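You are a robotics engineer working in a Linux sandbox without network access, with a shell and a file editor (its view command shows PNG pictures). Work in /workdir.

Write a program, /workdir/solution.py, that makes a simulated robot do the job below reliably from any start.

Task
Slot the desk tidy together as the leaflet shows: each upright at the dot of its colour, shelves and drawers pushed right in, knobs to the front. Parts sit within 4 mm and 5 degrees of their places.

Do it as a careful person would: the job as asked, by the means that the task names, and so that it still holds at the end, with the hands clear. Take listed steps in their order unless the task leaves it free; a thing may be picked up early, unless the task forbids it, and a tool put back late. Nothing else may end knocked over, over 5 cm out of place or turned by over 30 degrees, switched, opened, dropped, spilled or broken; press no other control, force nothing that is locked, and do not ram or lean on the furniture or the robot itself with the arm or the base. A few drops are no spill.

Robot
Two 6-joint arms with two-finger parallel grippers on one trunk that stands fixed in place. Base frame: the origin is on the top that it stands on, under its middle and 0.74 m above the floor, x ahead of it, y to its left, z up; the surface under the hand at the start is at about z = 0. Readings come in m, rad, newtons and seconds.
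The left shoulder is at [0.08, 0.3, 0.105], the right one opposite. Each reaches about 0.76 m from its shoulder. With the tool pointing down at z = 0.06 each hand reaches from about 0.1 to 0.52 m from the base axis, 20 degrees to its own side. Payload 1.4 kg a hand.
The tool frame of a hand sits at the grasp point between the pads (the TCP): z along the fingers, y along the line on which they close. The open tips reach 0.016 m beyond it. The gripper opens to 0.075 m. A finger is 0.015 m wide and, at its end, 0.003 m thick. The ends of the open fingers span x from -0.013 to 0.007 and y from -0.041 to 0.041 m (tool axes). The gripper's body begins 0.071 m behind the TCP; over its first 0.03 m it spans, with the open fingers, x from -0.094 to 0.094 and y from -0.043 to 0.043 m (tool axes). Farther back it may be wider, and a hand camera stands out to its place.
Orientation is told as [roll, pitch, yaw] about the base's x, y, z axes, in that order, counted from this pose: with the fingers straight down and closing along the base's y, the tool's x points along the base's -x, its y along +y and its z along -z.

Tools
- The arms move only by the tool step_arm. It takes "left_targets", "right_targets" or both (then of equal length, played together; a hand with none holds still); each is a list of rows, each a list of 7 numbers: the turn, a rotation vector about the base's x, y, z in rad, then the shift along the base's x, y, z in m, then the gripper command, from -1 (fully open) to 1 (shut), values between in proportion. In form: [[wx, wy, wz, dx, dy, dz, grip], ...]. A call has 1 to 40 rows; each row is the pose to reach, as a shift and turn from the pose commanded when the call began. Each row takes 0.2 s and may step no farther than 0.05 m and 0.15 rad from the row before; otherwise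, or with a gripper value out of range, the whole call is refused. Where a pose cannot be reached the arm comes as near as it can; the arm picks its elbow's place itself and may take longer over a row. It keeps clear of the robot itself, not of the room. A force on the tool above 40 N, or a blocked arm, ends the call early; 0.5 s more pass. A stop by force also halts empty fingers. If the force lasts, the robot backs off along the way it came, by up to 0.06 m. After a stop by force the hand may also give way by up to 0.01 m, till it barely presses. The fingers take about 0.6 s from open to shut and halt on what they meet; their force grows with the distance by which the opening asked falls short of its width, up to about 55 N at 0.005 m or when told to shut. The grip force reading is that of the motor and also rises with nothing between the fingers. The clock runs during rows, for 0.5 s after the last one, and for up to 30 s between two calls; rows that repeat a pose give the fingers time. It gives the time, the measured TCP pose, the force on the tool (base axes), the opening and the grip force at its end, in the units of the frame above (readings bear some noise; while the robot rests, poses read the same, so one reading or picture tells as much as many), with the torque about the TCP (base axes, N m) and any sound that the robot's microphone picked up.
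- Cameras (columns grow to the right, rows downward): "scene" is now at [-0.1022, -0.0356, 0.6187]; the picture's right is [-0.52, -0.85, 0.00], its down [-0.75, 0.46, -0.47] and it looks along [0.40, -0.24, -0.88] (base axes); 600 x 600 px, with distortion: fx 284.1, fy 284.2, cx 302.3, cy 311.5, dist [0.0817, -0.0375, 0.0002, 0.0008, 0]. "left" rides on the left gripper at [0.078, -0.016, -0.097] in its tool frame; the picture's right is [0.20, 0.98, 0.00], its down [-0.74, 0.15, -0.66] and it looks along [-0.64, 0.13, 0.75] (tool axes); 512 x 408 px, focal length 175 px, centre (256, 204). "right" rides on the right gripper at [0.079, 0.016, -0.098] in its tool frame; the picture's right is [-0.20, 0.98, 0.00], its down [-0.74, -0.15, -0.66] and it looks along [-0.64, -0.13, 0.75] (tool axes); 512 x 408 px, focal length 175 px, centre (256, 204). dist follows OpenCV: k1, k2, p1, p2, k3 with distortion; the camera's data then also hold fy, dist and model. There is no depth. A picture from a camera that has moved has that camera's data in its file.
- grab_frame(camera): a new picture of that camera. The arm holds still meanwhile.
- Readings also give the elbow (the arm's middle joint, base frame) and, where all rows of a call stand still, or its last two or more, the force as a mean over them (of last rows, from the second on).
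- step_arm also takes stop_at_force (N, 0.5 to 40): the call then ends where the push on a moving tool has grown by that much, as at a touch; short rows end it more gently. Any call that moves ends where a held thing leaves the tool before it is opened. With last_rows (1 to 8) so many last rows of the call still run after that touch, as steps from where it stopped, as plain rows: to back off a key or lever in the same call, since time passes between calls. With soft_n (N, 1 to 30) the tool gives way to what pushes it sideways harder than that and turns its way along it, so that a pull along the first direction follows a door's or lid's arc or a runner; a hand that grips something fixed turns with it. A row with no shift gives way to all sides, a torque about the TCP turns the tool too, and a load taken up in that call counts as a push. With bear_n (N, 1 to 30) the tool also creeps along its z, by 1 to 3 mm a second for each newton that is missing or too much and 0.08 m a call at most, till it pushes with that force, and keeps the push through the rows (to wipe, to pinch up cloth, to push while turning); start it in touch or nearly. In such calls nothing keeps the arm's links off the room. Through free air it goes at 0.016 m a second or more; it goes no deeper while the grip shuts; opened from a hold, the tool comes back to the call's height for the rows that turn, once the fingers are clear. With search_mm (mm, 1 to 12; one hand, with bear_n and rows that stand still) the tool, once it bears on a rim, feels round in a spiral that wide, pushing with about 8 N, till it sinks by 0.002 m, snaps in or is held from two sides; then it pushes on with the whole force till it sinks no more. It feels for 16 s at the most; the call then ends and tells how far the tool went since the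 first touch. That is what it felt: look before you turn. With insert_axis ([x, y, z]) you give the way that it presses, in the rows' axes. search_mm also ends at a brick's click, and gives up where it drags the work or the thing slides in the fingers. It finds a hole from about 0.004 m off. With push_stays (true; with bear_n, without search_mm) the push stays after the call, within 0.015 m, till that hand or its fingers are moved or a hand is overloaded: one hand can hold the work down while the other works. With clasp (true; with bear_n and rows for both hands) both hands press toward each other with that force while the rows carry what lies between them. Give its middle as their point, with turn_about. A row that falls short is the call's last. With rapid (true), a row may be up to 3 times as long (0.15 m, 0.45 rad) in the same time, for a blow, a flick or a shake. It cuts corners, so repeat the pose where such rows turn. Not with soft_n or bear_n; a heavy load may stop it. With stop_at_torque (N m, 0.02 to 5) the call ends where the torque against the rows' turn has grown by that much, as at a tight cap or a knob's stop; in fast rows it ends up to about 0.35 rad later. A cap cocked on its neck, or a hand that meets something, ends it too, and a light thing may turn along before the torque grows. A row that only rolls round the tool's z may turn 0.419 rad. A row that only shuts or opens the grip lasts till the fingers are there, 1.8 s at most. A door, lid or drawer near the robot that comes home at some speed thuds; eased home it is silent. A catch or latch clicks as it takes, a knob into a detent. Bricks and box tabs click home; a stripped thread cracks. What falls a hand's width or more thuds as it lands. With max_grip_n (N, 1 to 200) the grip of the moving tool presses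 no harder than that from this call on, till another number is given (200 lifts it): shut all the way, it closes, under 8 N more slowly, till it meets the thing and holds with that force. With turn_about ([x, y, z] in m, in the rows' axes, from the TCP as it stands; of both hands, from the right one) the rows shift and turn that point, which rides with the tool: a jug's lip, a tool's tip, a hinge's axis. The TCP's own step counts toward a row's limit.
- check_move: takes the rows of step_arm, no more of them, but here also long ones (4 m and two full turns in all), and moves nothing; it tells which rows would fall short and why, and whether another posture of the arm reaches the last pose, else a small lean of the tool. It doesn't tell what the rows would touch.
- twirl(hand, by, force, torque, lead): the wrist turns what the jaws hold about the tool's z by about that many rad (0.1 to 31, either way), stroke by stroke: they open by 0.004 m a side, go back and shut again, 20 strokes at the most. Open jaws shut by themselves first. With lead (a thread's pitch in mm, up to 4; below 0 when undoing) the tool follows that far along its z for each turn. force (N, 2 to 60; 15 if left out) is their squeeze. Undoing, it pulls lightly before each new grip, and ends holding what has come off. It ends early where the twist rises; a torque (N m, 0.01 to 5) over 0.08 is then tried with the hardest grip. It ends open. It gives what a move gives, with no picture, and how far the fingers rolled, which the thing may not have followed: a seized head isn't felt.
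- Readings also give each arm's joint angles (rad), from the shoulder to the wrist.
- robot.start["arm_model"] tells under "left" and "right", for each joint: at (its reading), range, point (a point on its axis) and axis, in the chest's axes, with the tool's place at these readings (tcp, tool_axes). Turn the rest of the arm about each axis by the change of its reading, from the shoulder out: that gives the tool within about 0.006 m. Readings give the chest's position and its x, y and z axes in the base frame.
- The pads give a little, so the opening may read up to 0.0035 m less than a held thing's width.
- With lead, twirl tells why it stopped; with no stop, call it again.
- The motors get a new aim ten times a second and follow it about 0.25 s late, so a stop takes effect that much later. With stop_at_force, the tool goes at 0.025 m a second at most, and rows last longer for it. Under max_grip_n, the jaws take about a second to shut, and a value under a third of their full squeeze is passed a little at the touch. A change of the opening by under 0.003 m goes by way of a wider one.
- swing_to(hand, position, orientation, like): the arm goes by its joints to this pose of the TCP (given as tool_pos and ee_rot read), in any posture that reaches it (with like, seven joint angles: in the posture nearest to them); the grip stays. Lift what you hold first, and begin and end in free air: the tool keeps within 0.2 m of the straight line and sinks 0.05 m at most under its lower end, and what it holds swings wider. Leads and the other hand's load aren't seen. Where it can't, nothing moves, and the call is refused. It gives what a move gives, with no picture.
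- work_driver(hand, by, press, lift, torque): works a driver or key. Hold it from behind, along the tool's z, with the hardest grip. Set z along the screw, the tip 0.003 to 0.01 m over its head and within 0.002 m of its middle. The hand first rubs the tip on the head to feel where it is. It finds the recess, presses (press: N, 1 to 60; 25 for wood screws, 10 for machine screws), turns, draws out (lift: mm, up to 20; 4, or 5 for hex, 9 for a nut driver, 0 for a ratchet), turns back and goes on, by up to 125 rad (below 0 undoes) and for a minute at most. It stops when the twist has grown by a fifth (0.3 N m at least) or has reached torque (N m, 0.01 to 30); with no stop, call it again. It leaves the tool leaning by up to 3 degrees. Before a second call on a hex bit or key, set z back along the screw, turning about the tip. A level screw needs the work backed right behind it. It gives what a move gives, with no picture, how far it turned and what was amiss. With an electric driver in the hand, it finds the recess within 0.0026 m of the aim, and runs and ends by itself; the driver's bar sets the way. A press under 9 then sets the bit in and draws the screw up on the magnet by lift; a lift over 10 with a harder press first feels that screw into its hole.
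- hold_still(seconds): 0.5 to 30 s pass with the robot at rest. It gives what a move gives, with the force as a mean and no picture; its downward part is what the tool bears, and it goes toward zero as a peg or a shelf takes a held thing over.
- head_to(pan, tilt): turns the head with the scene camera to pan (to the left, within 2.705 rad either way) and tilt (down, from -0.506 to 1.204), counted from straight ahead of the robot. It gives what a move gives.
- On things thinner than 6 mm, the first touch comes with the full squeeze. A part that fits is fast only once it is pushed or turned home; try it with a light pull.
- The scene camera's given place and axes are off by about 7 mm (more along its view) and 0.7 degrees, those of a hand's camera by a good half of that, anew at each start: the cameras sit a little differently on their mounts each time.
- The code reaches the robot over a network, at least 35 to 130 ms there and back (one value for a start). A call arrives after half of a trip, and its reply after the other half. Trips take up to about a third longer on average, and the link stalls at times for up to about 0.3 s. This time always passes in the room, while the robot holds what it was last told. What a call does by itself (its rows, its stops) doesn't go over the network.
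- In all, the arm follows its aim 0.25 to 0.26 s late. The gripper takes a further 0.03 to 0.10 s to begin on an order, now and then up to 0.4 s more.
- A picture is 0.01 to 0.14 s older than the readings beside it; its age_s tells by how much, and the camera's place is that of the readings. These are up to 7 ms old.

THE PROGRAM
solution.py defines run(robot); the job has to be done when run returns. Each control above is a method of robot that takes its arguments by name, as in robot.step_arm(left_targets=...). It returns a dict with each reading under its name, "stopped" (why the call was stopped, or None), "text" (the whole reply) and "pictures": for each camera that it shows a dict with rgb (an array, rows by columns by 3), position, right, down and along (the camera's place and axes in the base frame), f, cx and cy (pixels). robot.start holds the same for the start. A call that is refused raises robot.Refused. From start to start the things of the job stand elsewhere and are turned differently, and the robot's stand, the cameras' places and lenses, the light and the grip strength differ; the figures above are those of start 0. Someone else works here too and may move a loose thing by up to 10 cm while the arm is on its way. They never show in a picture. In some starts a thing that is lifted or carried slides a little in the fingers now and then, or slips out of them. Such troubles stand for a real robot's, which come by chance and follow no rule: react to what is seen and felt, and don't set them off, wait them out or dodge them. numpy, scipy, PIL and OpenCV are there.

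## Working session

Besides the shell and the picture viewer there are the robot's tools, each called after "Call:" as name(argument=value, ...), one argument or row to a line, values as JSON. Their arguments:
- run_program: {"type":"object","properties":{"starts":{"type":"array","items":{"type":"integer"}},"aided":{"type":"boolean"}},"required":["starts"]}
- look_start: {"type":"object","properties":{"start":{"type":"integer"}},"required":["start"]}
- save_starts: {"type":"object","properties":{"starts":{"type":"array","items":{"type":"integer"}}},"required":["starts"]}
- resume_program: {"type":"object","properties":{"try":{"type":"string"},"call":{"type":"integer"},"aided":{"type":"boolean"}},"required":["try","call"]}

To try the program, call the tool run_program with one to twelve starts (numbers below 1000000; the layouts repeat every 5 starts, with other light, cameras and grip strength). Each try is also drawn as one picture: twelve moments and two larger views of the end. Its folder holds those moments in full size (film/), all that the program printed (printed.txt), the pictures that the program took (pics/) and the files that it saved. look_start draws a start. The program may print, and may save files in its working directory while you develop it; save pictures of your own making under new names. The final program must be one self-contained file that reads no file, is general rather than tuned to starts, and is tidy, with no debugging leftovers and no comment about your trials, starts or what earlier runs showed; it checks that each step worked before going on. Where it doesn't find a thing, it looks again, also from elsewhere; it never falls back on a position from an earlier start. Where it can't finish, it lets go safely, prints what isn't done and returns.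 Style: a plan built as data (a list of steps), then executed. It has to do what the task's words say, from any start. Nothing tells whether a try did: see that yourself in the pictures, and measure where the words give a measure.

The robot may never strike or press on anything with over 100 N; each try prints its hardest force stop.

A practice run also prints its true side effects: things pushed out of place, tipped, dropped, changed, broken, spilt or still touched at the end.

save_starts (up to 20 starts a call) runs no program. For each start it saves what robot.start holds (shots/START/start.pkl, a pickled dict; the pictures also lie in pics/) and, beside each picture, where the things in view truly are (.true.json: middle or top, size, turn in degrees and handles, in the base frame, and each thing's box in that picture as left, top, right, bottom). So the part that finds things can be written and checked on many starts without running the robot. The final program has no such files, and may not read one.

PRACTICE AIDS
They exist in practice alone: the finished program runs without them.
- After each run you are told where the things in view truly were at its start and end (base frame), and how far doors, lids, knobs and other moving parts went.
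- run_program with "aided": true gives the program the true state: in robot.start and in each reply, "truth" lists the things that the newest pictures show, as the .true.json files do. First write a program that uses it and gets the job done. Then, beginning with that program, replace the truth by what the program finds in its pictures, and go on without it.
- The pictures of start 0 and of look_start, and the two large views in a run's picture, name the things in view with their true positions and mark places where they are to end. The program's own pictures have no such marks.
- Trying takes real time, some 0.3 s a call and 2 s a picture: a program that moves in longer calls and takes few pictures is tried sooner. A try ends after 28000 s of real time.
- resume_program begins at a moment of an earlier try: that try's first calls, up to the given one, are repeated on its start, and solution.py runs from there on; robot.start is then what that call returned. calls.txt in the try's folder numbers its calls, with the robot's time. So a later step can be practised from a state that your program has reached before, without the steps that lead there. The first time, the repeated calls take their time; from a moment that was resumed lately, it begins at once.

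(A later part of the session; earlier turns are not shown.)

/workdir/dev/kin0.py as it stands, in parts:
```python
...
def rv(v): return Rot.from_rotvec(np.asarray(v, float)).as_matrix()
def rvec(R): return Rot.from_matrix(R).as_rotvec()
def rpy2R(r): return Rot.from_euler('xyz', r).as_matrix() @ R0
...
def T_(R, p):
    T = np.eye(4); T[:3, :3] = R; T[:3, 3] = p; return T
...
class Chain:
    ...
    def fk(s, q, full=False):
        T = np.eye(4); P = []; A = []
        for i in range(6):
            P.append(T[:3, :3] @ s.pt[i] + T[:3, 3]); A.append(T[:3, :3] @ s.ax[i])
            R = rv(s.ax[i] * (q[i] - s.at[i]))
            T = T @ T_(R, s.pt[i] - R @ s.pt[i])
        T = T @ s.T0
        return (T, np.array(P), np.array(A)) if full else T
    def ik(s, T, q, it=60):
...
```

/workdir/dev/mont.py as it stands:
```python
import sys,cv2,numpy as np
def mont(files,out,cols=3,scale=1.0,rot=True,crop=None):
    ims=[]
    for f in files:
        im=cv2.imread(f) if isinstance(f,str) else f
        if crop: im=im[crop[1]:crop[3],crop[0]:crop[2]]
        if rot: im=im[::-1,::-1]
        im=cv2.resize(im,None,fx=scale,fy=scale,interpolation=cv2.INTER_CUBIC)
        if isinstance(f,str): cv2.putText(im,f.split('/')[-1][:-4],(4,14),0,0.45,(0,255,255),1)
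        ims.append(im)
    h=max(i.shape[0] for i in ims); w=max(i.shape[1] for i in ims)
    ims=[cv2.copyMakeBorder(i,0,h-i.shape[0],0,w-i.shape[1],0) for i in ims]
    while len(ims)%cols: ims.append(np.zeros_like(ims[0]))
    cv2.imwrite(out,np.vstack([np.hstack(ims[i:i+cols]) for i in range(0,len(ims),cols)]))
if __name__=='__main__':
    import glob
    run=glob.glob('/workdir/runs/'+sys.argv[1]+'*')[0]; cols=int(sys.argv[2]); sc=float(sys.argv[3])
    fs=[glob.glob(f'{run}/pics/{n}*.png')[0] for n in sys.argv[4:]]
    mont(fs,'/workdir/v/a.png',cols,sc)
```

```bash
cd /workdir/dev && cat > xbase.py <<'EOF'
import pickle, cv2
CAM = {'left': T_(np.array([[0.2033,-0.7384,-0.643],[0.9791,0.1536,0.1333],[0.0004,-0.6566,0.7543]]), [0.078,-0.0165,-0.0977]),
       'right': T_(np.array([[-0.2029,-0.7384,-0.643],[0.9792,-0.1534,-0.1333],[0.0,-0.6566,0.7543]]), [0.078,0.0165,-0.0975])}
for _h in CAM: CAM[_h][:3,:3] = Rot.from_matrix(CAM[_h][:3,:3]).as_matrix()
class X:
    def __init__(s, robot):
        s.r = robot; s.last = robot.start; s.log = []
        s.cmd = {h: s.meas(h) for h in ('left', 'right')}
        s.grip = {h: -1.0 for h in ('left', 'right')}
        s.ch = {h: Chain(robot.start['arm_model'][h], np.array(robot.start['chest position'])) for h in s.cmd}
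        s.q = {h: np.array(s.last[h + '_joint angles'])[J] for h in s.cmd}
        for h in s.q:
            s.q[h] = s.ch[h].ik(s.cmd[h], s.q[h])[0]
            s.ch[h].rng += [0.03, -0.03]
    def meas(s, h): return T_(rpy2R(s.last[h + '_ee_rot']), s.last[h + '_tool_pos'])
    def go(s, h, T, grip=None, step=0.03, hold=1, joint=True, **kw):
        C = s.cmd[h]; ch = s.ch[h]
        if grip is not None: s.grip[h] = grip
        q, e = ch.ik(T, s.q[h])
        if e > 1e-3:
            print('UNREACHABLE', h, np.round(T[:3, 3], 3), np.round(q, 2), e); return None
        for n in range(1, 39):
            if joint: Ts = [ch.fk(s.q[h] + (q - s.q[h]) * k / n) for k in range(n + 1)]
            else: Ts = [T_(rv(rvec(T[:3, :3] @ C[:3, :3].T) * k / n) @ C[:3, :3], C[:3, 3] + (T[:3, 3] - C[:3, 3]) * k / n) for k in range(n + 1)]
            if all(np.linalg.norm(a[:3, 3] - b[:3, 3]) < step and np.linalg.norm(rvec(a[:3, :3] @ b[:3, :3].T)) < 0.13 for a, b in zip(Ts, Ts[1:])): break
        rows = [[*rvec(A[:3, :3] @ C[:3, :3].T), *(A[:3, 3] - C[:3, 3]), s.grip[h]] for A in Ts[1:]]
        rows += [rows[-1]] * hold
        s.cmd[h] = T.copy(); s.q[h] = q
        if s.r.dry if hasattr(s.r, 'dry') else False:
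            print(h, 'ok', np.round(T[:3, 3], 3), np.round(q, 2), n, 'minz', round(min(A[2, 3] for A in Ts), 3)); return
        s.last = s.r.step_arm(**{h + '_targets': [[float(v) for v in r] for r in rows]}, **kw)
        M = s.meas(h)
        print(h, 'go', np.round(T[:3, 3], 3), 'err mm', np.round(1000 * (M[:3, 3] - T[:3, 3]), 1), 'deg', np.round(np.degrees(rvec(M[:3, :3] @ T[:3, :3].T)), 2), 'F', s.last[h + '_contact_force'], 'op', s.last[h + '_opening'], s.last['stopped'], 't', s.last['t'])
        s.keep(s.last, 'go')
        if 'out of reach' in s.last['text']:
            print(s.last['text']); s.save(); raise SystemExit
        return s.last
    def keep(s, r, tag):
        s.log.append((tag, {h: s.cmd[h].copy() for h in s.cmd}, r))
    def pic(s, c, tag=''):
        if hasattr(s.r, 'dry'): return
        r = s.r.grab_frame(camera=c); s.keep(r, 'pic ' + c + ' ' + tag); return r
    def save(s):
        if not hasattr(s.r, 'dry'): pickle.dump([('start', None, s.r.start)] + s.log, open('log.pkl', 'wb'))
def pose(x, y, z, roll=0, pitch=0, yaw=0): return T_(rpy2R(np.radians([roll, pitch, yaw])), [x, y, z])
EOF
cat > dry.py <<'EOF'
import sys,pickle
class R:
    dry=True
    def __init__(s,n): s.start=pickle.load(open(f'/workdir/shots/{n}/start.pkl','rb'))
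    def __getattr__(s,k):
        return lambda **kw: s.start
g={}
exec(open('/workdir/solution.py').read(),g)
g['run'](R(sys.argv[1]))
EOF
cat > x1.py <<'EOF'
def run(robot):
    x = X(robot)
    L, R = 'left', 'right'
    x.go(L, pose(0.40, 0.294, 0.22, 0, -25, 0))
    for y in (0.29, 0.20, 0.11, 0.04):
        x.go(L, pose(0.565, y, 0.255, 0, -38, -20 if y < 0.15 else 0)); x.pic(L, 'leaf')
    for y in (0.04, 0.11, 0.20, 0.29):
        x.go(L, pose(0.545, y, 0.18, 0, -38, -10 if y < 0.15 else 0)); x.pic(L, 'leaf')
    for y in (0.26, 0.09):
        x.go(L, pose(0.515, y, 0.13 if y > 0.2 else 0.10, 0, -25, 0)); x.pic(L, 'leaf')
    x.go(L, pose(0.33, 0.1, 0.12, 0, 0, -22)); x.pic(L, 'base')
    x.go(L, pose(0.32, 0.09, 0.06, 0, 0, -22)); x.pic(L, 'base')
    x.go(L, pose(0.27, 0.10, 0.06, 0, 15, -22)); x.pic(L, 'base')
    x.go(L, pose(0.27, 0.10, 0.06, 0, -20, -22)); x.pic(L, 'base')
    x.go(L, pose(0.26, 0.10, 0.06, 0, 0, -100)); x.pic(L, 'base')
    x.go(L, pose(0.28, 0.2, 0.14, 0, 0, 0));
    x.go(L, pose(0.27, 0.37, 0.14, 0, -10, 15)); x.pic(L, 'long')
    x.go(L, pose(0.30, 0.38, 0.11, 0, -35, 15)); x.pic(L, 'long')
    x.go(L, pose(0.25, 0.38, 0.08, 0, 10, -11)); x.pic(L, 'shelf')
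    x.go(L, pose(0.28, 0.2, 0.14, 0, 0, 0));
    x.go(L, pose(0.20, 0.05, 0.13, 0, -45, -100)); x.pic(L, 'upr')
    x.go(L, pose(0.15, -0.02, 0.14, 0, -40, -75)); x.pic(L, 'upr')
    x.go(L, pose(0.15, -0.06, 0.19, 0, -25, -70)); x.pic(L, 'upr')
    x.go(L, pose(0.25, 0.15, 0.19, 0, -25, -40));
    x.go(R, pose(0.30, -0.29, 0.09, 0, 0, 0)); x.pic(R, 'drawer')
    x.go(R, pose(0.27, -0.29, 0.07, 0, 0, 70)); x.pic(R, 'drawer')
    x.go(R, pose(0.22, -0.26, 0.13, 0, -30, 70)); x.pic(R, 'upr')
    x.go(R, pose(0.19, -0.2, 0.21, 0, -30, 60)); x.pic(R, 'upr')
    x.go(R, pose(0.2, -0.14, 0.21, 0, -25, 25)); x.pic(R, 'upr')
    x.pic('scene')
    x.save()
EOF
cat kin0.py xbase.py x1.py > ../solution.py; python3 dry.py 4
```

```text
left ok [0.4   0.294 0.22 ] [0.02 0.08 1.37 1.25 1.58 0.02] 4 minz 0.126
UNREACHABLE left [0.565 0.29  0.255] [0.02 0.89 0.06 1.51 1.58 0.02] 0.006720462099558303
UNREACHABLE left [0.565 0.2   0.255] [0.22 0.65 0.57 1.27 1.71 0.18] 0.014489730864110891
UNREACHABLE left [0.565 0.11  0.255] [0.36 0.67 0.57 1.23 1.58 0.01] 0.02980672034335007
UNREACHABLE left [0.565 0.04  0.255] [0.49 0.96 0.06 1.46 1.66 0.11] 0.05456241003608413
left ok [0.545 0.04  0.18 ] [0.54 0.88 0.42 1.21 1.79 0.29] 11 minz 0.18
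left ok [0.545 0.11  0.18 ] [0.4  0.6  0.92 0.98 1.71 0.18] 3 minz 0.18
left ok [0.545 0.2   0.18 ] [0.24 0.46 1.12 0.9  1.71 0.19] 4 minz 0.18
left ok [0.545 0.29  0.18 ] [0.02 0.41 1.21 0.86 1.59 0.02] 4 minz 0.18
left ok [0.515 0.26  0.13 ] [0.09 0.49 1.21 1.01 1.61 0.09] 3 minz 0.13
left ok [0.515 0.09  0.1  ] [0.46 0.73 0.95 1.07 1.76 0.42] 6 minz 0.1
left ok [0.33 0.1  0.12] [0.61 0.42 1.34 1.39 1.57 0.22] 7 minz 0.1
left ok [0.32 0.09 0.06] [0.65 0.42 1.57 1.15 1.57 0.26] 3 minz 0.06
left ok [0.27 0.1  0.06] [0.68 0.49 1.55 1.35 1.5  0.28] 3 minz 0.058
left ok [0.27 0.1  0.06] [ 0.78 -0.04  2.12  0.74  1.7   0.38] 5 minz 0.058
left ok [0.26 0.1  0.06] [ 0.9   0.18  1.89  1.07  1.57 -0.84] 11 minz 0.059
left ok [0.28 0.2  0.14] [0.36 0.04 1.73 1.38 1.57 0.36] 14 minz 0.06
left ok [0.27 0.37 0.14] [-0.32 -0.19  1.92  1.23  1.56 -0.06] 6 minz 0.14
left ok [0.3  0.38 0.11] [-0.34 -0.48  2.32  0.69  1.53 -0.06] 4 minz 0.11
left ok [0.25 0.38 0.08] [-0.25  0.06  1.99  1.25  1.64 -0.43] 8 minz 0.08
left ok [0.28 0.2  0.14] [0.36 0.04 1.73 1.38 1.57 0.36] 7 minz 0.08
left ok [0.2  0.05 0.13] [ 0.82 -0.32  2.19  0.74  0.97 -0.76] 15 minz 0.126
left ok [ 0.15 -0.02  0.14] [ 1.29 -0.23  2.08  0.59  1.56 -0.01] 4 minz 0.129
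left ok [ 0.15 -0.06  0.19] [1.34 0.17 1.39 1.14 1.62 0.1 ] 3 minz 0.14
left ok [0.25 0.15 0.19] [ 0.66 -0.32  1.84  1.18  1.56 -0.03] 10 minz 0.19
right ok [ 0.3  -0.29  0.09] [0.04 0.06 1.91 1.18 1.57 0.04] 4 minz 0.09
right ok [ 0.27 -0.29  0.07] [ 0.22 -0.13  2.17  1.11  1.57 -1.  ] 10 minz 0.07
right ok [ 0.22 -0.26  0.13] [-0.02 -0.55  2.21  1.3   1.08 -1.19] 5 minz 0.07
right ok [ 0.19 -0.2   0.21] [ 0.52 -0.61  1.92  1.37  1.32 -0.47] 4 minz 0.13
right ok [ 0.2  -0.14  0.21] [ 0.92 -0.37  1.79  1.33  1.77  0.44] 6 minz 0.21
```

```bash
cd /workdir/dev && sed -i 's/pose(0.565, y, 0.255, 0, -38,/pose(0.565, y, 0.25, 0, -52,/' x1.py; cat kin0.py xbase.py x1.py > ../solution.py; python3 dry.py 4 | head -6
```

```text
left ok [0.4   0.294 0.22 ] [0.02 0.08 1.37 1.25 1.58 0.02] 4 minz 0.126
left ok [0.565 0.29  0.25 ] [0.02 0.32 1.18 0.73 1.59 0.02] 6 minz 0.22
left ok [0.565 0.2   0.25 ] [0.24 0.38 1.1  0.77 1.76 0.15] 4 minz 0.25
left ok [0.565 0.11  0.25 ] [0.36 0.49 0.94 0.81 1.58 0.01] 4 minz 0.25
left ok [0.565 0.04  0.25 ] [0.5  0.68 0.62 0.94 1.69 0.1 ] 3 minz 0.25
left ok [0.545 0.04  0.18 ] [0.54 0.88 0.42 1.21 1.79 0.29] 3 minz 0.18
```

Call:
run_program(
  starts=[4],
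  aided=true,
)

```text
start 4: the program ran to its end; ended at 0 s after 0 calls; force stops 0; side effects: none; picture: runs/005_start4/film.png
truly, at the start (base frame, m): desk tidy base middle [0.259, 0.105, 0.01], turned -112.0 degrees; red-dot upright middle [0.136, -0.113, 0.077], turned -68.0 degrees; yellow-dot upright middle [0.164, -0.184, 0.077], turned -68.0 degrees; green-dot upright middle [0.122, -0.078, 0.077], turned -68.0 degrees; blue-dot upright middle [0.15, -0.148, 0.077], turned -68.0 degrees; back board middle [0.42, 0.413, 0.065], turned -75.0 degrees; panda rail middle [0.386, 0.404, 0.039], turned -75.0 degrees; lemon panel middle [0.351, 0.395, 0.042], turned -75.0 degrees; small shelf board middle [0.209, 0.471, 0.017], turned -101.0 degrees; small shelf board middle [0.192, 0.385, 0.017], turned -101.0 degrees; small shelf board middle [0.175, 0.298, 0.017], turned -101.0 degrees; pink mini drawer middle [0.237, -0.275, 0.018], turned -94.0 degrees; green mini drawer middle [0.254, -0.379, 0.018], turned -55.0 degrees; purple mini drawer middle [0.48, -0.176, 0.018], turned -73.0 degrees; long board holder middle [0.386, 0.404, 0.01], turned -75.0 degrees; desk tidy leaflet middle [0.61, 0.181, 0.133], turned -86.0 degrees
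truly, at the end (base frame, m): desk tidy base middle [0.259, 0.105, 0.01], turned -112.0 degrees; red-dot upright middle [0.136, -0.113, 0.077], turned -68.0 degrees; yellow-dot upright middle [0.164, -0.184, 0.077], turned -68.0 degrees; green-dot upright middle [0.122, -0.078, 0.077], turned -68.0 degrees; blue-dot upright middle [0.15, -0.148, 0.077], turned -68.0 degrees; back board middle [0.42, 0.413, 0.065], turned -75.0 degrees; panda rail middle [0.386, 0.404, 0.039], turned -75.0 degrees; lemon panel middle [0.351, 0.395, 0.042], turned -75.0 degrees; small shelf board middle [0.209, 0.471, 0.017], turned -101.0 degrees; small shelf board middle [0.192, 0.385, 0.017], turned -101.0 degrees; small shelf board middle [0.175, 0.298, 0.017], turned -101.0 degrees; pink mini drawer middle [0.237, -0.275, 0.018], turned -94.0 degrees; green mini drawer middle [0.254, -0.379, 0.018], turned -55.0 degrees; purple mini drawer middle [0.48, -0.176, 0.018], turned -73.0 degrees; long board holder middle [0.386, 0.404, 0.01], turned -75.0 degrees; desk tidy leaflet middle [0.61, 0.181, 0.133], turned -86.0 degrees
left ok [0.4   0.294 0.22 ] [0.02 0.08 1.37 1.25 1.58 0.02] 4 minz 0.126
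left ok [0.565 0.29  0.25 ] [0.02 0.32 1.18 0.73 1.59 0.02] 6 minz 0.22
left ok [0.565 0.2   0.25 ] [0.24 0.38 1.1  0.77 1.76 0.15] 4 minz 0.25
left ok [0.565 0.11  0.25 ] [0.36 0.49 0.94 0.81 1.58 0.01] 4 minz 0.25
left ok [0.565 0.04  0.25 ] [0.5  0.68 0.62 0.94 1.69 0.1 ] 3 minz 0.25
left ok [0.545 0.04  0.18 ] [0.54 0.88 0.42 1.21 1.79 0.29] 3 minz 0.18
left ok [0.545 0.11  0.18 ] [0.4  0.6  0.92 0.98 1.71 0.18] 3 minz 0.18
left ok [0.545 0.2   0.18 ] [0.24 0.46 1.12 0.9  1.71 0.19] 4 minz 0.18
left ok [0.545 0.29  0.18 ] [0.02 0.41 1.21 0.86 1.59 0.02] 4 minz 0.18
left ok [0.515 0.26  0.13 ] [0.09 0.49 1.21 1.01 1.61 0.09] 3 minz 0.13
left ok [0.515 0.09  0.1  ] [0.46 0.73 0.95 1.07 1.76 0.42] 6 minz 0.1
left ok [0.33 0.1  0.12] [0.61 0.42 1.34 1.39 1.57 0.22] 7 minz 0.1
left ok [0.32 0.09 0.06] [0.65 0.42 1.57 1.15 1.57 0.26] 3 minz 0.06
left ok [0.27 0.1  0.06] [0.68 0.49 1.55 1.35 1.5  0.28] 3 minz 0.058
left ok [0.27 0.1  0.06] [ 0.78 -0.04  2.12  0.74  1.7   0.38] 5 minz 0.058
left ok [0.26 0.1  0.06] [ 0.9   0.18  1.89  1.07  1.57 -0.84] 11 minz 0.059
left ok [0.28 0.2  0.14] [0.36 0.04 1.73 1.38 1.57 0.36] 14 minz 0.06
left ok [0.27 0.37 0.14] [-0.32 -0.19  1.92  1.23  1.56 -0.06] 6 minz 0.14
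left ok [0.3  0.38 0.11] [-0.34 -0.48  2.32  0.69  1.53 -0.06] 4 minz 0.11
left ok [0.25 0.38 0.08] [-0.25  0.06  1.99  1.25  1.64 -0.43] 8 minz 0.08
left ok [0.28 0.2  0.14] [0.36 0.04 1.73 1.38 1.57 0.36] 7 minz 0.08
left ok [0.2  0.05 0.13] [ 0.82 -0.32  2.19  0.74  0.97 -0.76] 15 minz 0.126
left ok [ 0.15 -0.02  0.14] [ 1.29 -0.23  2.08  0.59  1.56 -0.01] 4 minz 0.129
left ok [ 0.15 -0.06  0.19] [1.34 0.17 1.39 1.14 1.62 0.1 ] 3 minz 0.14
left ok [0.25 0.15 0.19] [ 0.66 -0.32  1.84  1.18  1.56 -0.03] 10 minz 0.19
right ok [ 0.3  -0.29  0.09] [0.04 0.06 1.91 1.18 1.57 0.04] 4 minz 0.09
right ok [ 0.27 -0.29  0.07] [ 0.22 -0.13  2.17  1.11  1.57 -1.  ] 10 minz 0.07
right ok [ 0.22 -0.26  0.13] [-0.02 -0.55  2.21  1.3   1.08 -1.19] 5 minz 0.07
right ok [ 0.19 -0.2   0.21] [ 0.52 -0.61  1.92  1.37  1.32 -0.47] 4 minz 0.13
right ok [ 0.2  -0.14  0.21] [ 0.92 -0.37  1.79  1.33  1.77  0.44] 6 minz 0.21
```

```bash
cd /workdir/dev && sed -i "s/s.r.dry if hasattr(s.r, 'dry') else False/'dry' in s.r.start/; s/hasattr(s.r, 'dry')/('dry' in s.r.start)/g" xbase.py; sed -i "s/,'rb'))$/,'rb')); s.start['dry']=1/" dry.py; cat kin0.py xbase.py x1.py > ../solution.py; python3 dry.py 4 | head -2
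```

```text
left ok [0.4   0.294 0.22 ] [0.02 0.08 1.37 1.25 1.58 0.02] 4 minz 0.126
left ok [0.565 0.29  0.25 ] [0.02 0.32 1.18 0.73 1.59 0.02] 6 minz 0.22
```

Call:
run_program(
  starts=[4],
  aided=true,
)

```text
start 4: the program ran to its end; ended at 61 s after 57 calls; force stops 0; side effects: none; picture: runs/006_start4/film.png
truly, at the start (base frame, m): desk tidy base middle [0.259, 0.105, 0.01], turned -112.0 degrees; red-dot upright middle [0.136, -0.113, 0.077], turned -68.0 degrees; yellow-dot upright middle [0.164, -0.184, 0.077], turned -68.0 degrees; green-dot upright middle [0.122, -0.078, 0.077], turned -68.0 degrees; blue-dot upright middle [0.15, -0.148, 0.077], turned -68.0 degrees; back board middle [0.42, 0.413, 0.065], turned -75.0 degrees; panda rail middle [0.386, 0.404, 0.039], turned -75.0 degrees; lemon panel middle [0.351, 0.395, 0.042], turned -75.0 degrees; small shelf board middle [0.209, 0.471, 0.017], turned -101.0 degrees; small shelf board middle [0.192, 0.385, 0.017], turned -101.0 degrees; small shelf board middle [0.175, 0.298, 0.017], turned -101.0 degrees; pink mini drawer middle [0.237, -0.275, 0.018], turned -94.0 degrees; green mini drawer middle [0.254, -0.379, 0.018], turned -55.0 degrees; purple mini drawer middle [0.48, -0.176, 0.018], turned -73.0 degrees; long board holder middle [0.386, 0.404, 0.01], turned -75.0 degrees; desk tidy leaflet middle [0.61, 0.181, 0.133], turned -86.0 degrees
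truly, at the end (base frame, m): desk tidy base middle [0.259, 0.105, 0.01], turned -112.0 degrees; red-dot upright middle [0.136, -0.113, 0.077], turned -68.0 degrees; yellow-dot upright middle [0.164, -0.184, 0.077], turned -68.0 degrees; green-dot upright middle [0.122, -0.078, 0.077], turned -68.0 degrees; blue-dot upright middle [0.15, -0.148, 0.077], turned -68.0 degrees; back board middle [0.42, 0.413, 0.065], turned -75.0 degrees; panda rail middle [0.386, 0.404, 0.039], turned -75.0 degrees; lemon panel middle [0.351, 0.395, 0.042], turned -75.0 degrees; small shelf board middle [0.209, 0.471, 0.017], turned -101.0 degrees; small shelf board middle [0.192, 0.385, 0.017], turned -101.0 degrees; small shelf board middle [0.175, 0.298, 0.017], turned -101.0 degrees; pink mini drawer middle [0.237, -0.275, 0.018], turned -94.0 degrees; green mini drawer middle [0.254, -0.379, 0.018], turned -55.0 degrees; purple mini drawer middle [0.48, -0.176, 0.018], turned -73.0 degrees; short board holder middle [0.146, -0.13, 0.01], turned -68.0 degrees; shelf rest middle [0.192, 0.385, 0.007], turned -101.0 degrees
3.2
left go [0.545 0.29  0.18 ] err mm [-0.3  0.1 -8.7] deg [0.49 1.68 1.07] F [4.4, 0.2, 1.5] op 0.075 None t 14.9
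left go [0.515 0.26  0.13 ] err mm [3.7 0.2 9.8] deg [-0.36 -2.1  -0.35] F [-0.6, 0.2, -0.3] op 0.075 None t 16.4
left go [0.515 0.09  0.1  ] err mm [-1.9 -1.8  4.5] deg [-0.83 -0.21 -1.08] F [-5.2, 2.6, -2.6] op 0.075 None t 18.5
left go [0.33 0.1  0.12] err mm [ 6.6  0.3 -4. ] deg [ 0.44 -0.3   0.92] F [3.3, -2.3, 0.4] op 0.075 None t 20.8
left go [0.32 0.09 0.06] err mm [3.  3.  0.8] deg [ 0.72  0.26 -0.18] F [2.4, -1.5, 0.8] op 0.075 None t 22.3
left go [0.27 0.1  0.06] err mm [6.3 1.7 4.4] deg [-0.65 -1.89 -0.43] F [-1.8, 2.3, 0.9] op 0.075 None t 23.8
left go [0.27 0.1  0.06] err mm [-1.1  1.  -1.2] deg [ 0.55  1.64 -0.5 ] F [1.4, -2.1, 0.5] op 0.075 None t 25.6
left go [0.26 0.1  0.06] err mm [0.1 4.2 0. ] deg [-0.02 -0.81  1.11] F [-2.5, 2.3, -1.0] op 0.075 None t 28.7
left go [0.28 0.2  0.14] err mm [-0.5  1.4 -8. ] deg [ 1.1   1.08 -1.21] F [-0.3, -0.7, -1.6] op 0.075 None t 32.4
left go [0.27 0.37 0.14] err mm [-0.7  0.2  1.3] deg [0.47 0.87 0.41] F [2.3, -0.5, 1.3] op 0.075 None t 34.4
left go [0.3  0.38 0.11] err mm [-1.8 -1.6  0.8] deg [0.01 1.24 0.24] F [2.6, 0.2, 1.4] op 0.075 None t 36.1
left go [0.25 0.38 0.08] err mm [-1.6 -2.2 -2.4] deg [-0.42 -0.71  1.25] F [-2.2, -0.5, -1.6] op 0.075 None t 38.5
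left go [0.28 0.2  0.14] err mm [-1.1  3.8 -4.8] deg [ 0.81  0.62 -0.92] F [-1.1, 0.4, -1.8] op 0.075 None t 40.8
left go [0.2  0.05 0.13] err mm [ 1.4  2.9 -0.8] deg [1.44 0.52 1.48] F [1.8, -0.8, 0.8] op 0.075 None t 44.6
left go [ 0.15 -0.02  0.14] err mm [-4.6  7.2 -5.3] deg [ 1.29  0.56 -1.67] F [0.7, 2.1, -1.3] op 0.075 None t 46.3
left go [ 0.15 -0.06  0.19] err mm [ 2.1 -2.1 -0.2] deg [-1.38 -0.   -0.53] F [0.4, 3.2, -2.8] op 0.075 None t 47.8
left go [0.25 0.15 0.19] err mm [ 3.8 -4.5  3.5] deg [-0.11 -0.86  0.51] F [1.4, -1.1, 2.1] op 0.075 None t 50.7
right go [ 0.3  -0.29  0.09] err mm [-1.7 -1.6  0.7] deg [0.51 1.2  0.11] F [2.8, 0.0, 1.1] op 0.075 None t 52.3
right go [ 0.27 -0.29  0.07] err mm [ 0.   0.  -0.3] deg [ 0.28  0.75 -1.3 ] F [2.3, 0.2, 1.1] op 0.075 None t 55.1
right go [ 0.22 -0.26  0.13] err mm [ 5.3 -1.1  2.3] deg [-0.87 -0.96 -0.27] F [0.5, 1.1, 1.7] op 0.075 None t 57.0
right go [ 0.19 -0.2   0.21] err mm [ 0.7 -0.2 -5.2] deg [0.39 0.06 1.11] F [1.0, -1.4, -1.1] op 0.075 None t 58.7
right go [ 0.2  -0.14  0.21] err mm [-3.9 -5.  -5.2] deg [-0.94  1.35  1.01] F [1.0, -1.7, -2.6] op 0.075 None t 60.8
```

```bash
cd /workdir; ls runs/006*/pics/*.png | xargs -n1 basename | tr '\n' ' '
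```

```text
000_left.png 000_right.png 000_scene.png 003_left.png 006_left.png 008_left.png 010_left.png 012_left.png 015_left.png 017_left.png 019_left.png 021_left.png 024_left.png 026_left.png 029_left.png 031_left.png 033_left.png 036_left.png 040_left.png 042_left.png 044_left.png 048_left.png 051_left.png 053_left.png 057_right.png 059_right.png 061_right.png 064_right.png 066_right.png 067_scene.png 
```

```bash
cd /workdir; python3 - <<'EOF'
import sys; sys.path.insert(0,'dev')
from mont import *
r='runs/006_start4/pics/'
mont([r+f'{n}_left.png' for n in ['003','008','012','019','021','024']],'v/a.png',2,2.0,crop=(60,20,450,260))
EOF
```

```text
(no output)
```

View /workdir/v/a.png

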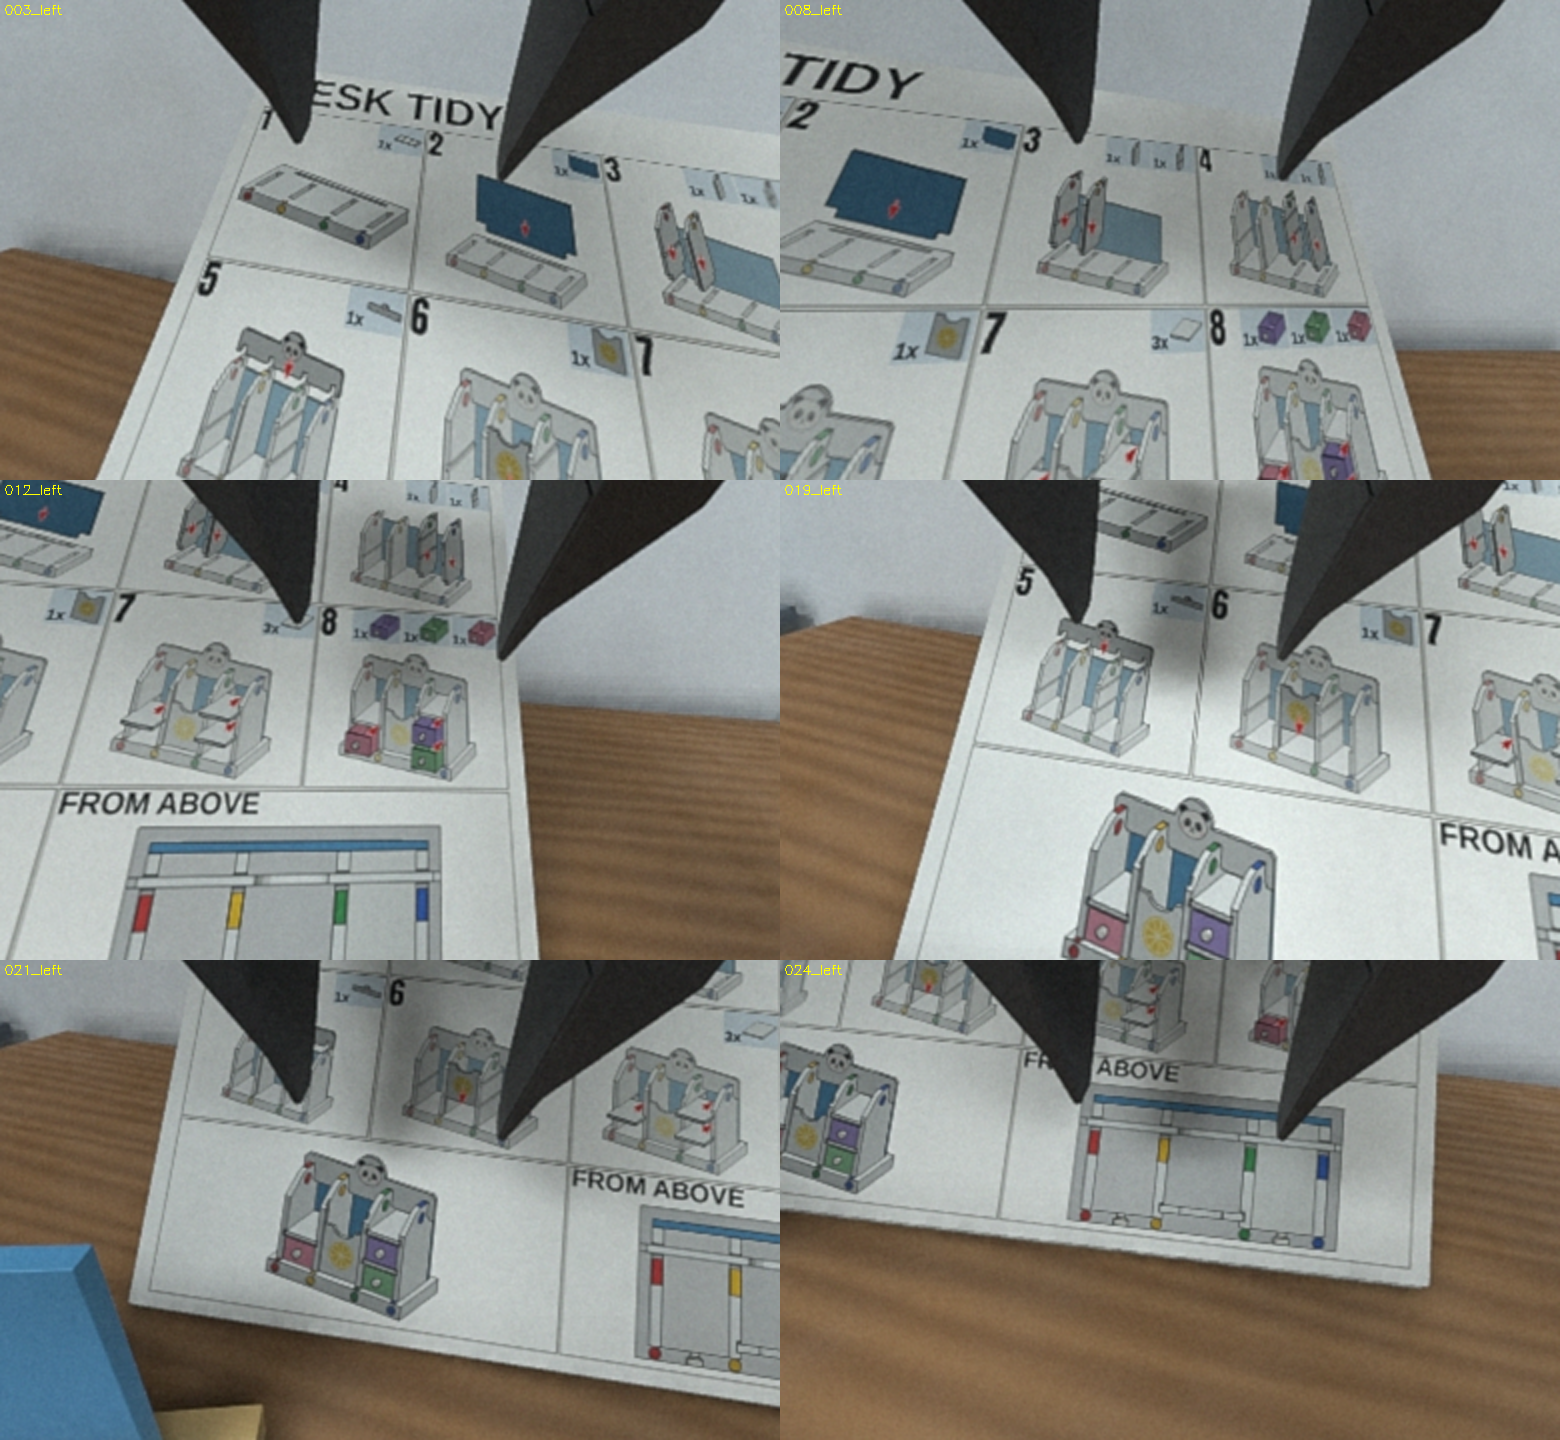

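```bash
cd /workdir; python3 dev/mont.py 006 3 1.1 026 029 031 033 036 040 042 044 048 051 053 057 059 061 064
```

```text
(no output)
```

View /workdir/v/a.png

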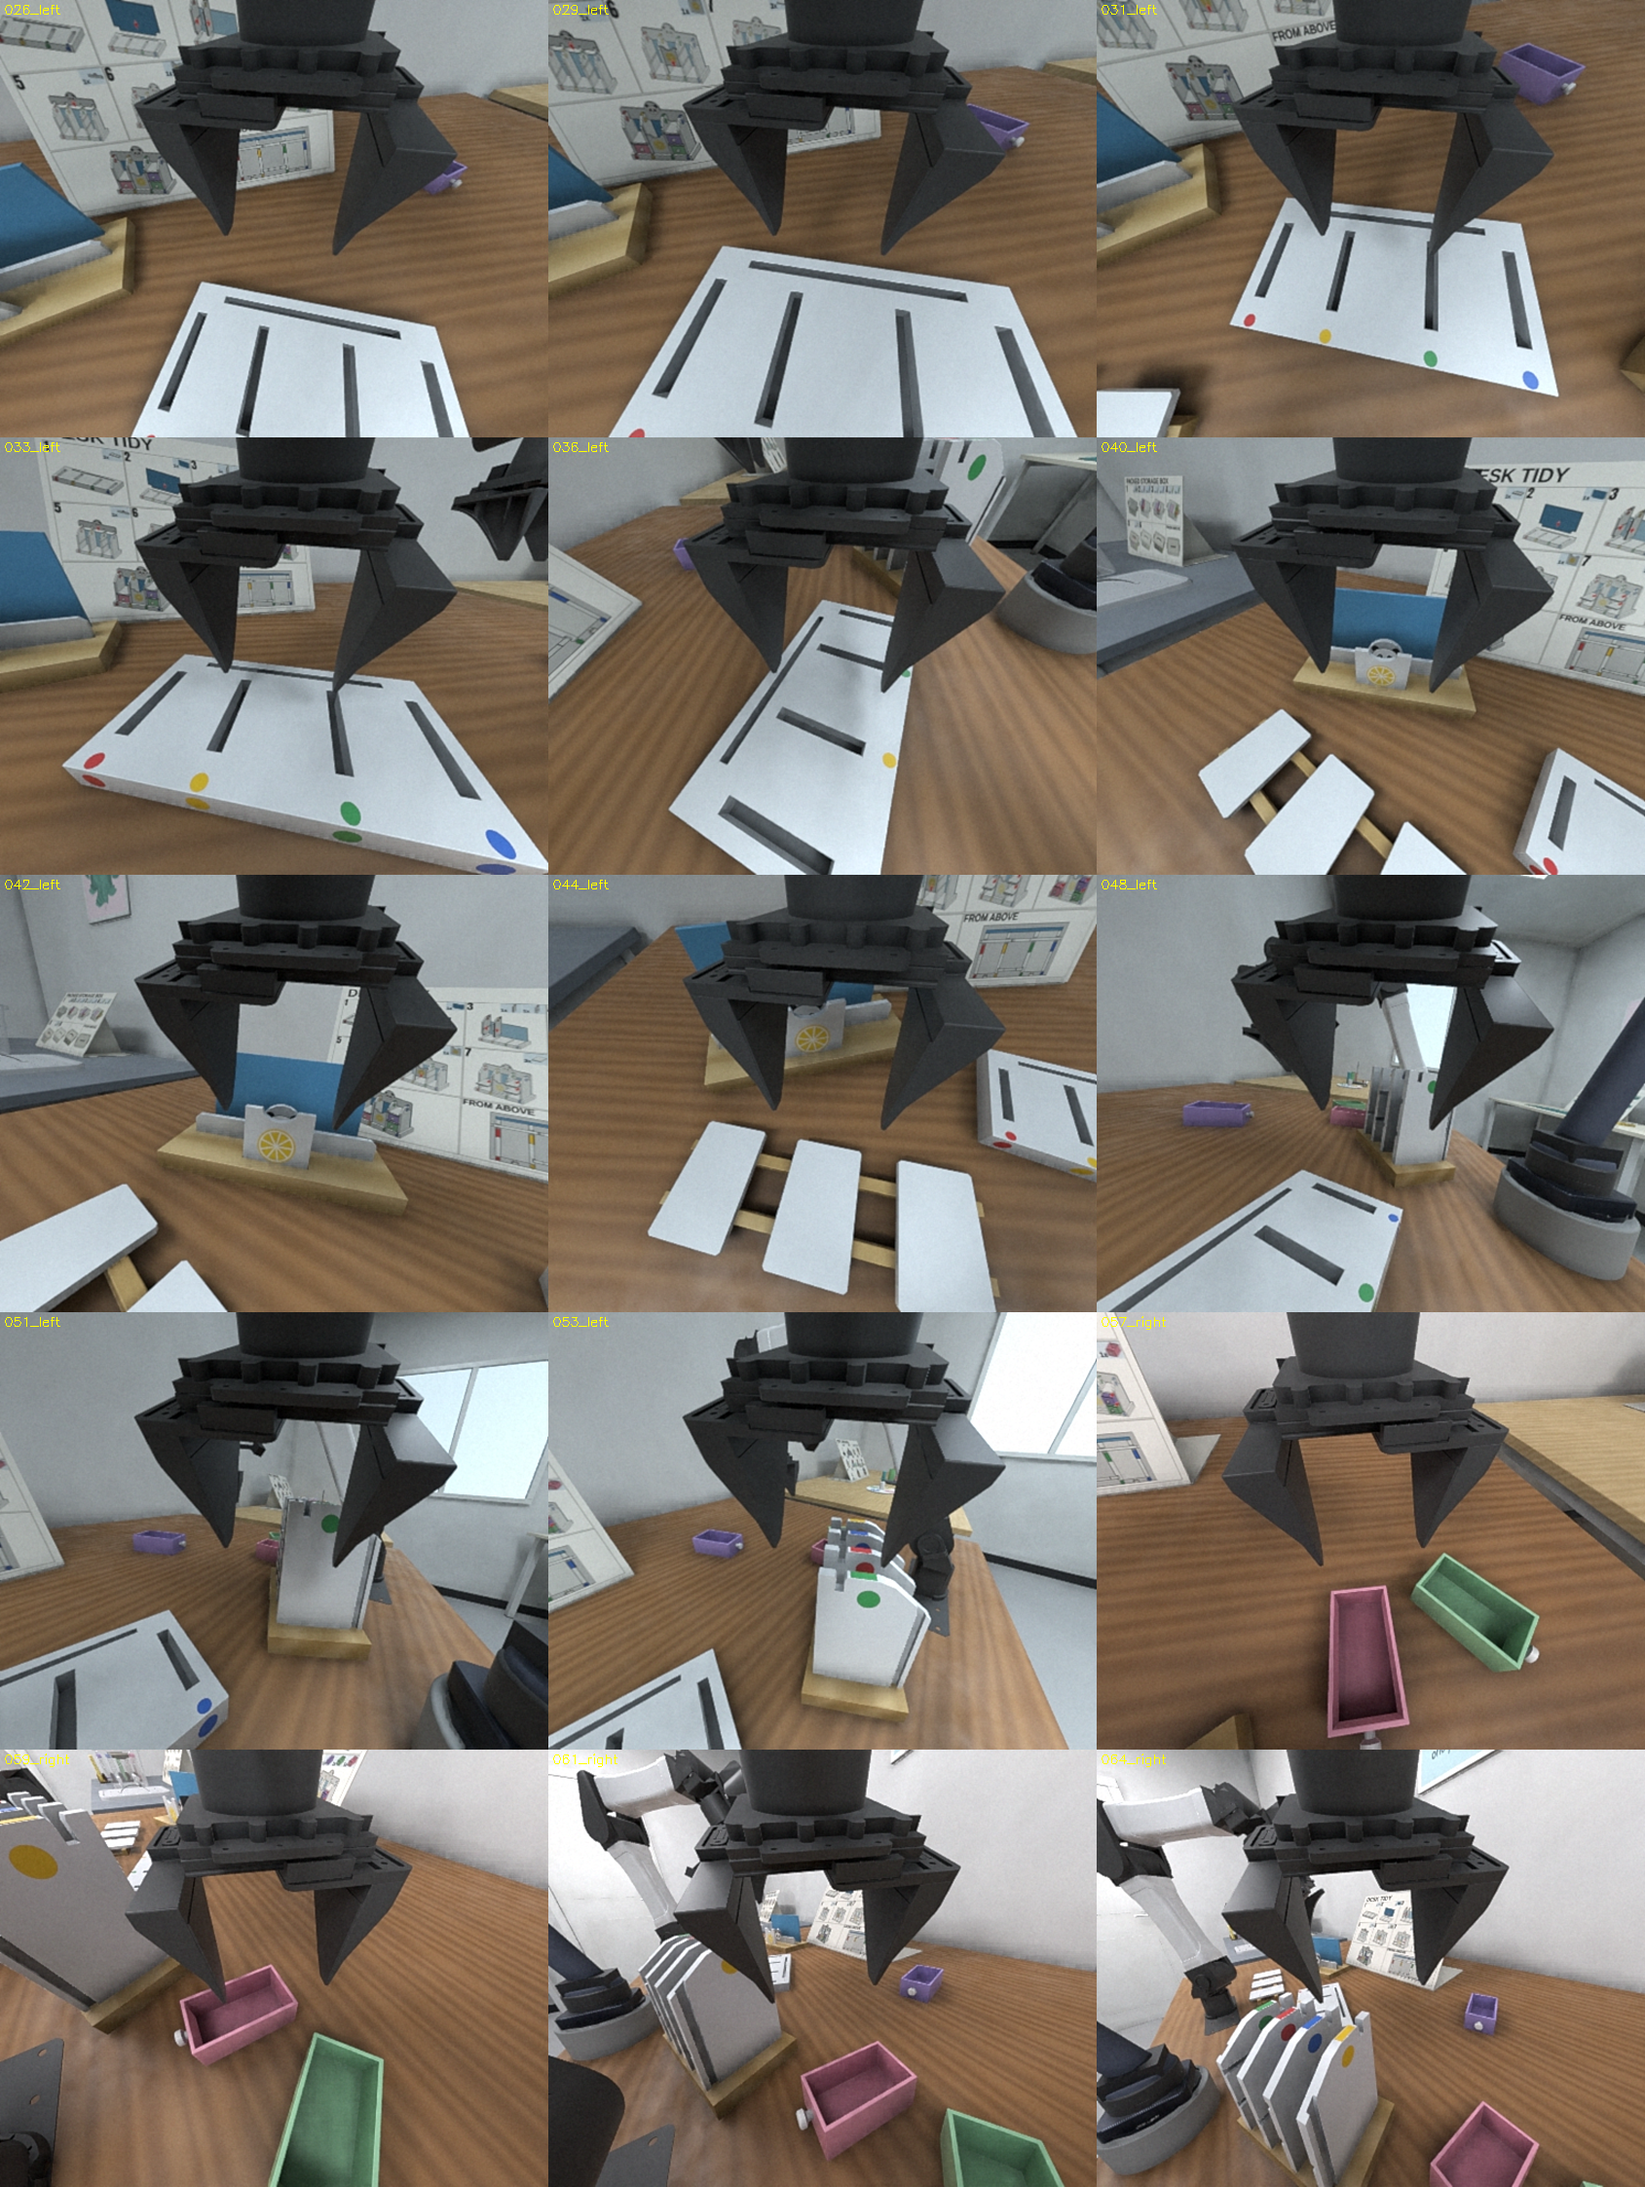

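```bash
cd /workdir; cat > dev/zoom.py <<'EOF'
import cv2,numpy as np
def zoom(im,box,s,grid=10,rot=False,gain=1.0):
    """crop with pixel-coordinate ticks (pixel centres are integers)"""
    if isinstance(im,str): im=cv2.imread(im)
    x0,y0,x1,y1=box
    c=cv2.resize(im[y0:y1,x0:x1],None,fx=s,fy=s,interpolation=cv2.INTER_CUBIC)
    c=np.clip(c*gain,0,255).astype(np.uint8)
    for x in range((x0+grid-1)//grid*grid,x1,grid):
        X=int((x-x0+.5)*s); cv2.line(c,(X,0),(X,6),(0,0,255),1)
        if x%(2*grid)==0: cv2.putText(c,str(x),(X-10,17),0,0.35,(0,0,255),1)
    for y in range((y0+grid-1)//grid*grid,y1,grid):
        Y=int((y-y0+.5)*s); cv2.line(c,(0,Y),(6,Y),(0,0,255),1)
        if y%(2*grid)==0: cv2.putText(c,str(y),(8,Y+4),0,0.35,(0,0,255),1)
    return c
def quad(im,P,it=3,w=4):
    """refine a quadrilateral on the strongest edges"""
    g=cv2.GaussianBlur(im.astype(np.float32),(0,0),0.7); P=np.array(P,float)
    for _ in range(it):
        Ls=[]
        for a,b in zip(P,np.roll(P,-1,0)):
            t=np.linspace(.08,.92,40)[:,None]; p=a+(b-a)*t; d=(b-a)/np.linalg.norm(b-a); n=np.array([-d[1],d[0]])
            o=np.arange(-w,w+.01,.125); S=(p[:,None]+o[None,:,None]*n).astype(np.float32)
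            v=cv2.remap(g,S[...,0],S[...,1],cv2.INTER_CUBIC); e=np.linalg.norm(v[:,8:]-v[:,:-8],axis=2)
            q=p+o[4:-4][e.argmax(1)][:,None]*n
            vx,vy,x,y=cv2.fitLine(q.astype(np.float32),cv2.DIST_WELSCH,0.5,.01,.01).ravel()
            Ls.append(np.cross([x,y,1],[x+vx,y+vy,1]))
        P=np.array([np.cross(Ls[i-1],Ls[i]) for i in range(len(P))]); P=P[:,:2]/P[:,2:]
    return P
def ticks(c,x0,y0,s,step=10,flipy=True):
    h,w=c.shape[:2]
    for k in range(-300,300,1):
        X=int(round((k-x0)*s)); Y=int(round((y0-k)*s))
        L=10 if k%step==0 else 6 if k%5==0 else 3
        if 0<=X<w:
            cv2.line(c,(X,0),(X,L),(0,0,255),1)
            if k%step==0: cv2.putText(c,str(k),(X-10,22),0,0.35,(0,0,255),1)
        if 0<=Y<h:
            cv2.line(c,(0,Y),(L,Y),(0,0,255),1)
            if k%step==0: cv2.putText(c,str(k),(12,Y+4),0,0.35,(0,0,255),1)
    return c
EOF
python3 - <<'EOF'
import sys; sys.path.insert(0,'dev')
from zoom import *
r='runs/006_start4/pics/'
def un(p,tile,s=1.1*1664/1689): # from montage coordinates
    return [511.5-(p[0]/s-512*tile[0]), 407.5-(p[1]/s-408*tile[1])]
im=cv2.imread(r+'031_left.png')
P=quad(im,[un(p,(2,0)) for p in [(1244,327),(1576,400),(1538,226),(1301,200)]]); print(P)
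s=6
W=np.array([[-111,-58],[111,-58],[111,58],[-111,58]],float)
D=np.c_[(W[:,0]+120)*s,(65-W[:,1])*s]
H=cv2.getPerspectiveTransform(P.astype(np.float32),D.astype(np.float32))
a=ticks(cv2.warpPerspective(im,H,(240*s,130*s),flags=cv2.INTER_CUBIC),-120,65,s)
im=cv2.imread(r+'024_left.png')
def un2(p): return [449.5-(p[0]-780)/2, 259.5-(p[1]-960)/2]
P=quad(im,[un2(p) for p in [(1066,1221),(1338,1252),(1343,1107),(1080,1083)]],w=2); print(P)
H=cv2.getPerspectiveTransform(P.astype(np.float32),D.astype(np.float32))
b=ticks(cv2.warpPerspective(im,H,(240*s,130*s),flags=cv2.INTER_CUBIC),-120,65,s)
cv2.imwrite('v/a.png',np.vstack([a,np.clip(b*1.3,0,255).astype(np.uint8)]))
EOF
```

```text
[[387.58540525 104.68706873]
 [ 80.05209787  37.15667288]
 [115.46803924 198.95973249]
 [334.4806048  223.05538448]]
[[306.47434446 129.18805472]
 [171.04255511 113.10164079]
 [166.89860898 185.73448176]
 [297.72382066 198.76424193]]
```

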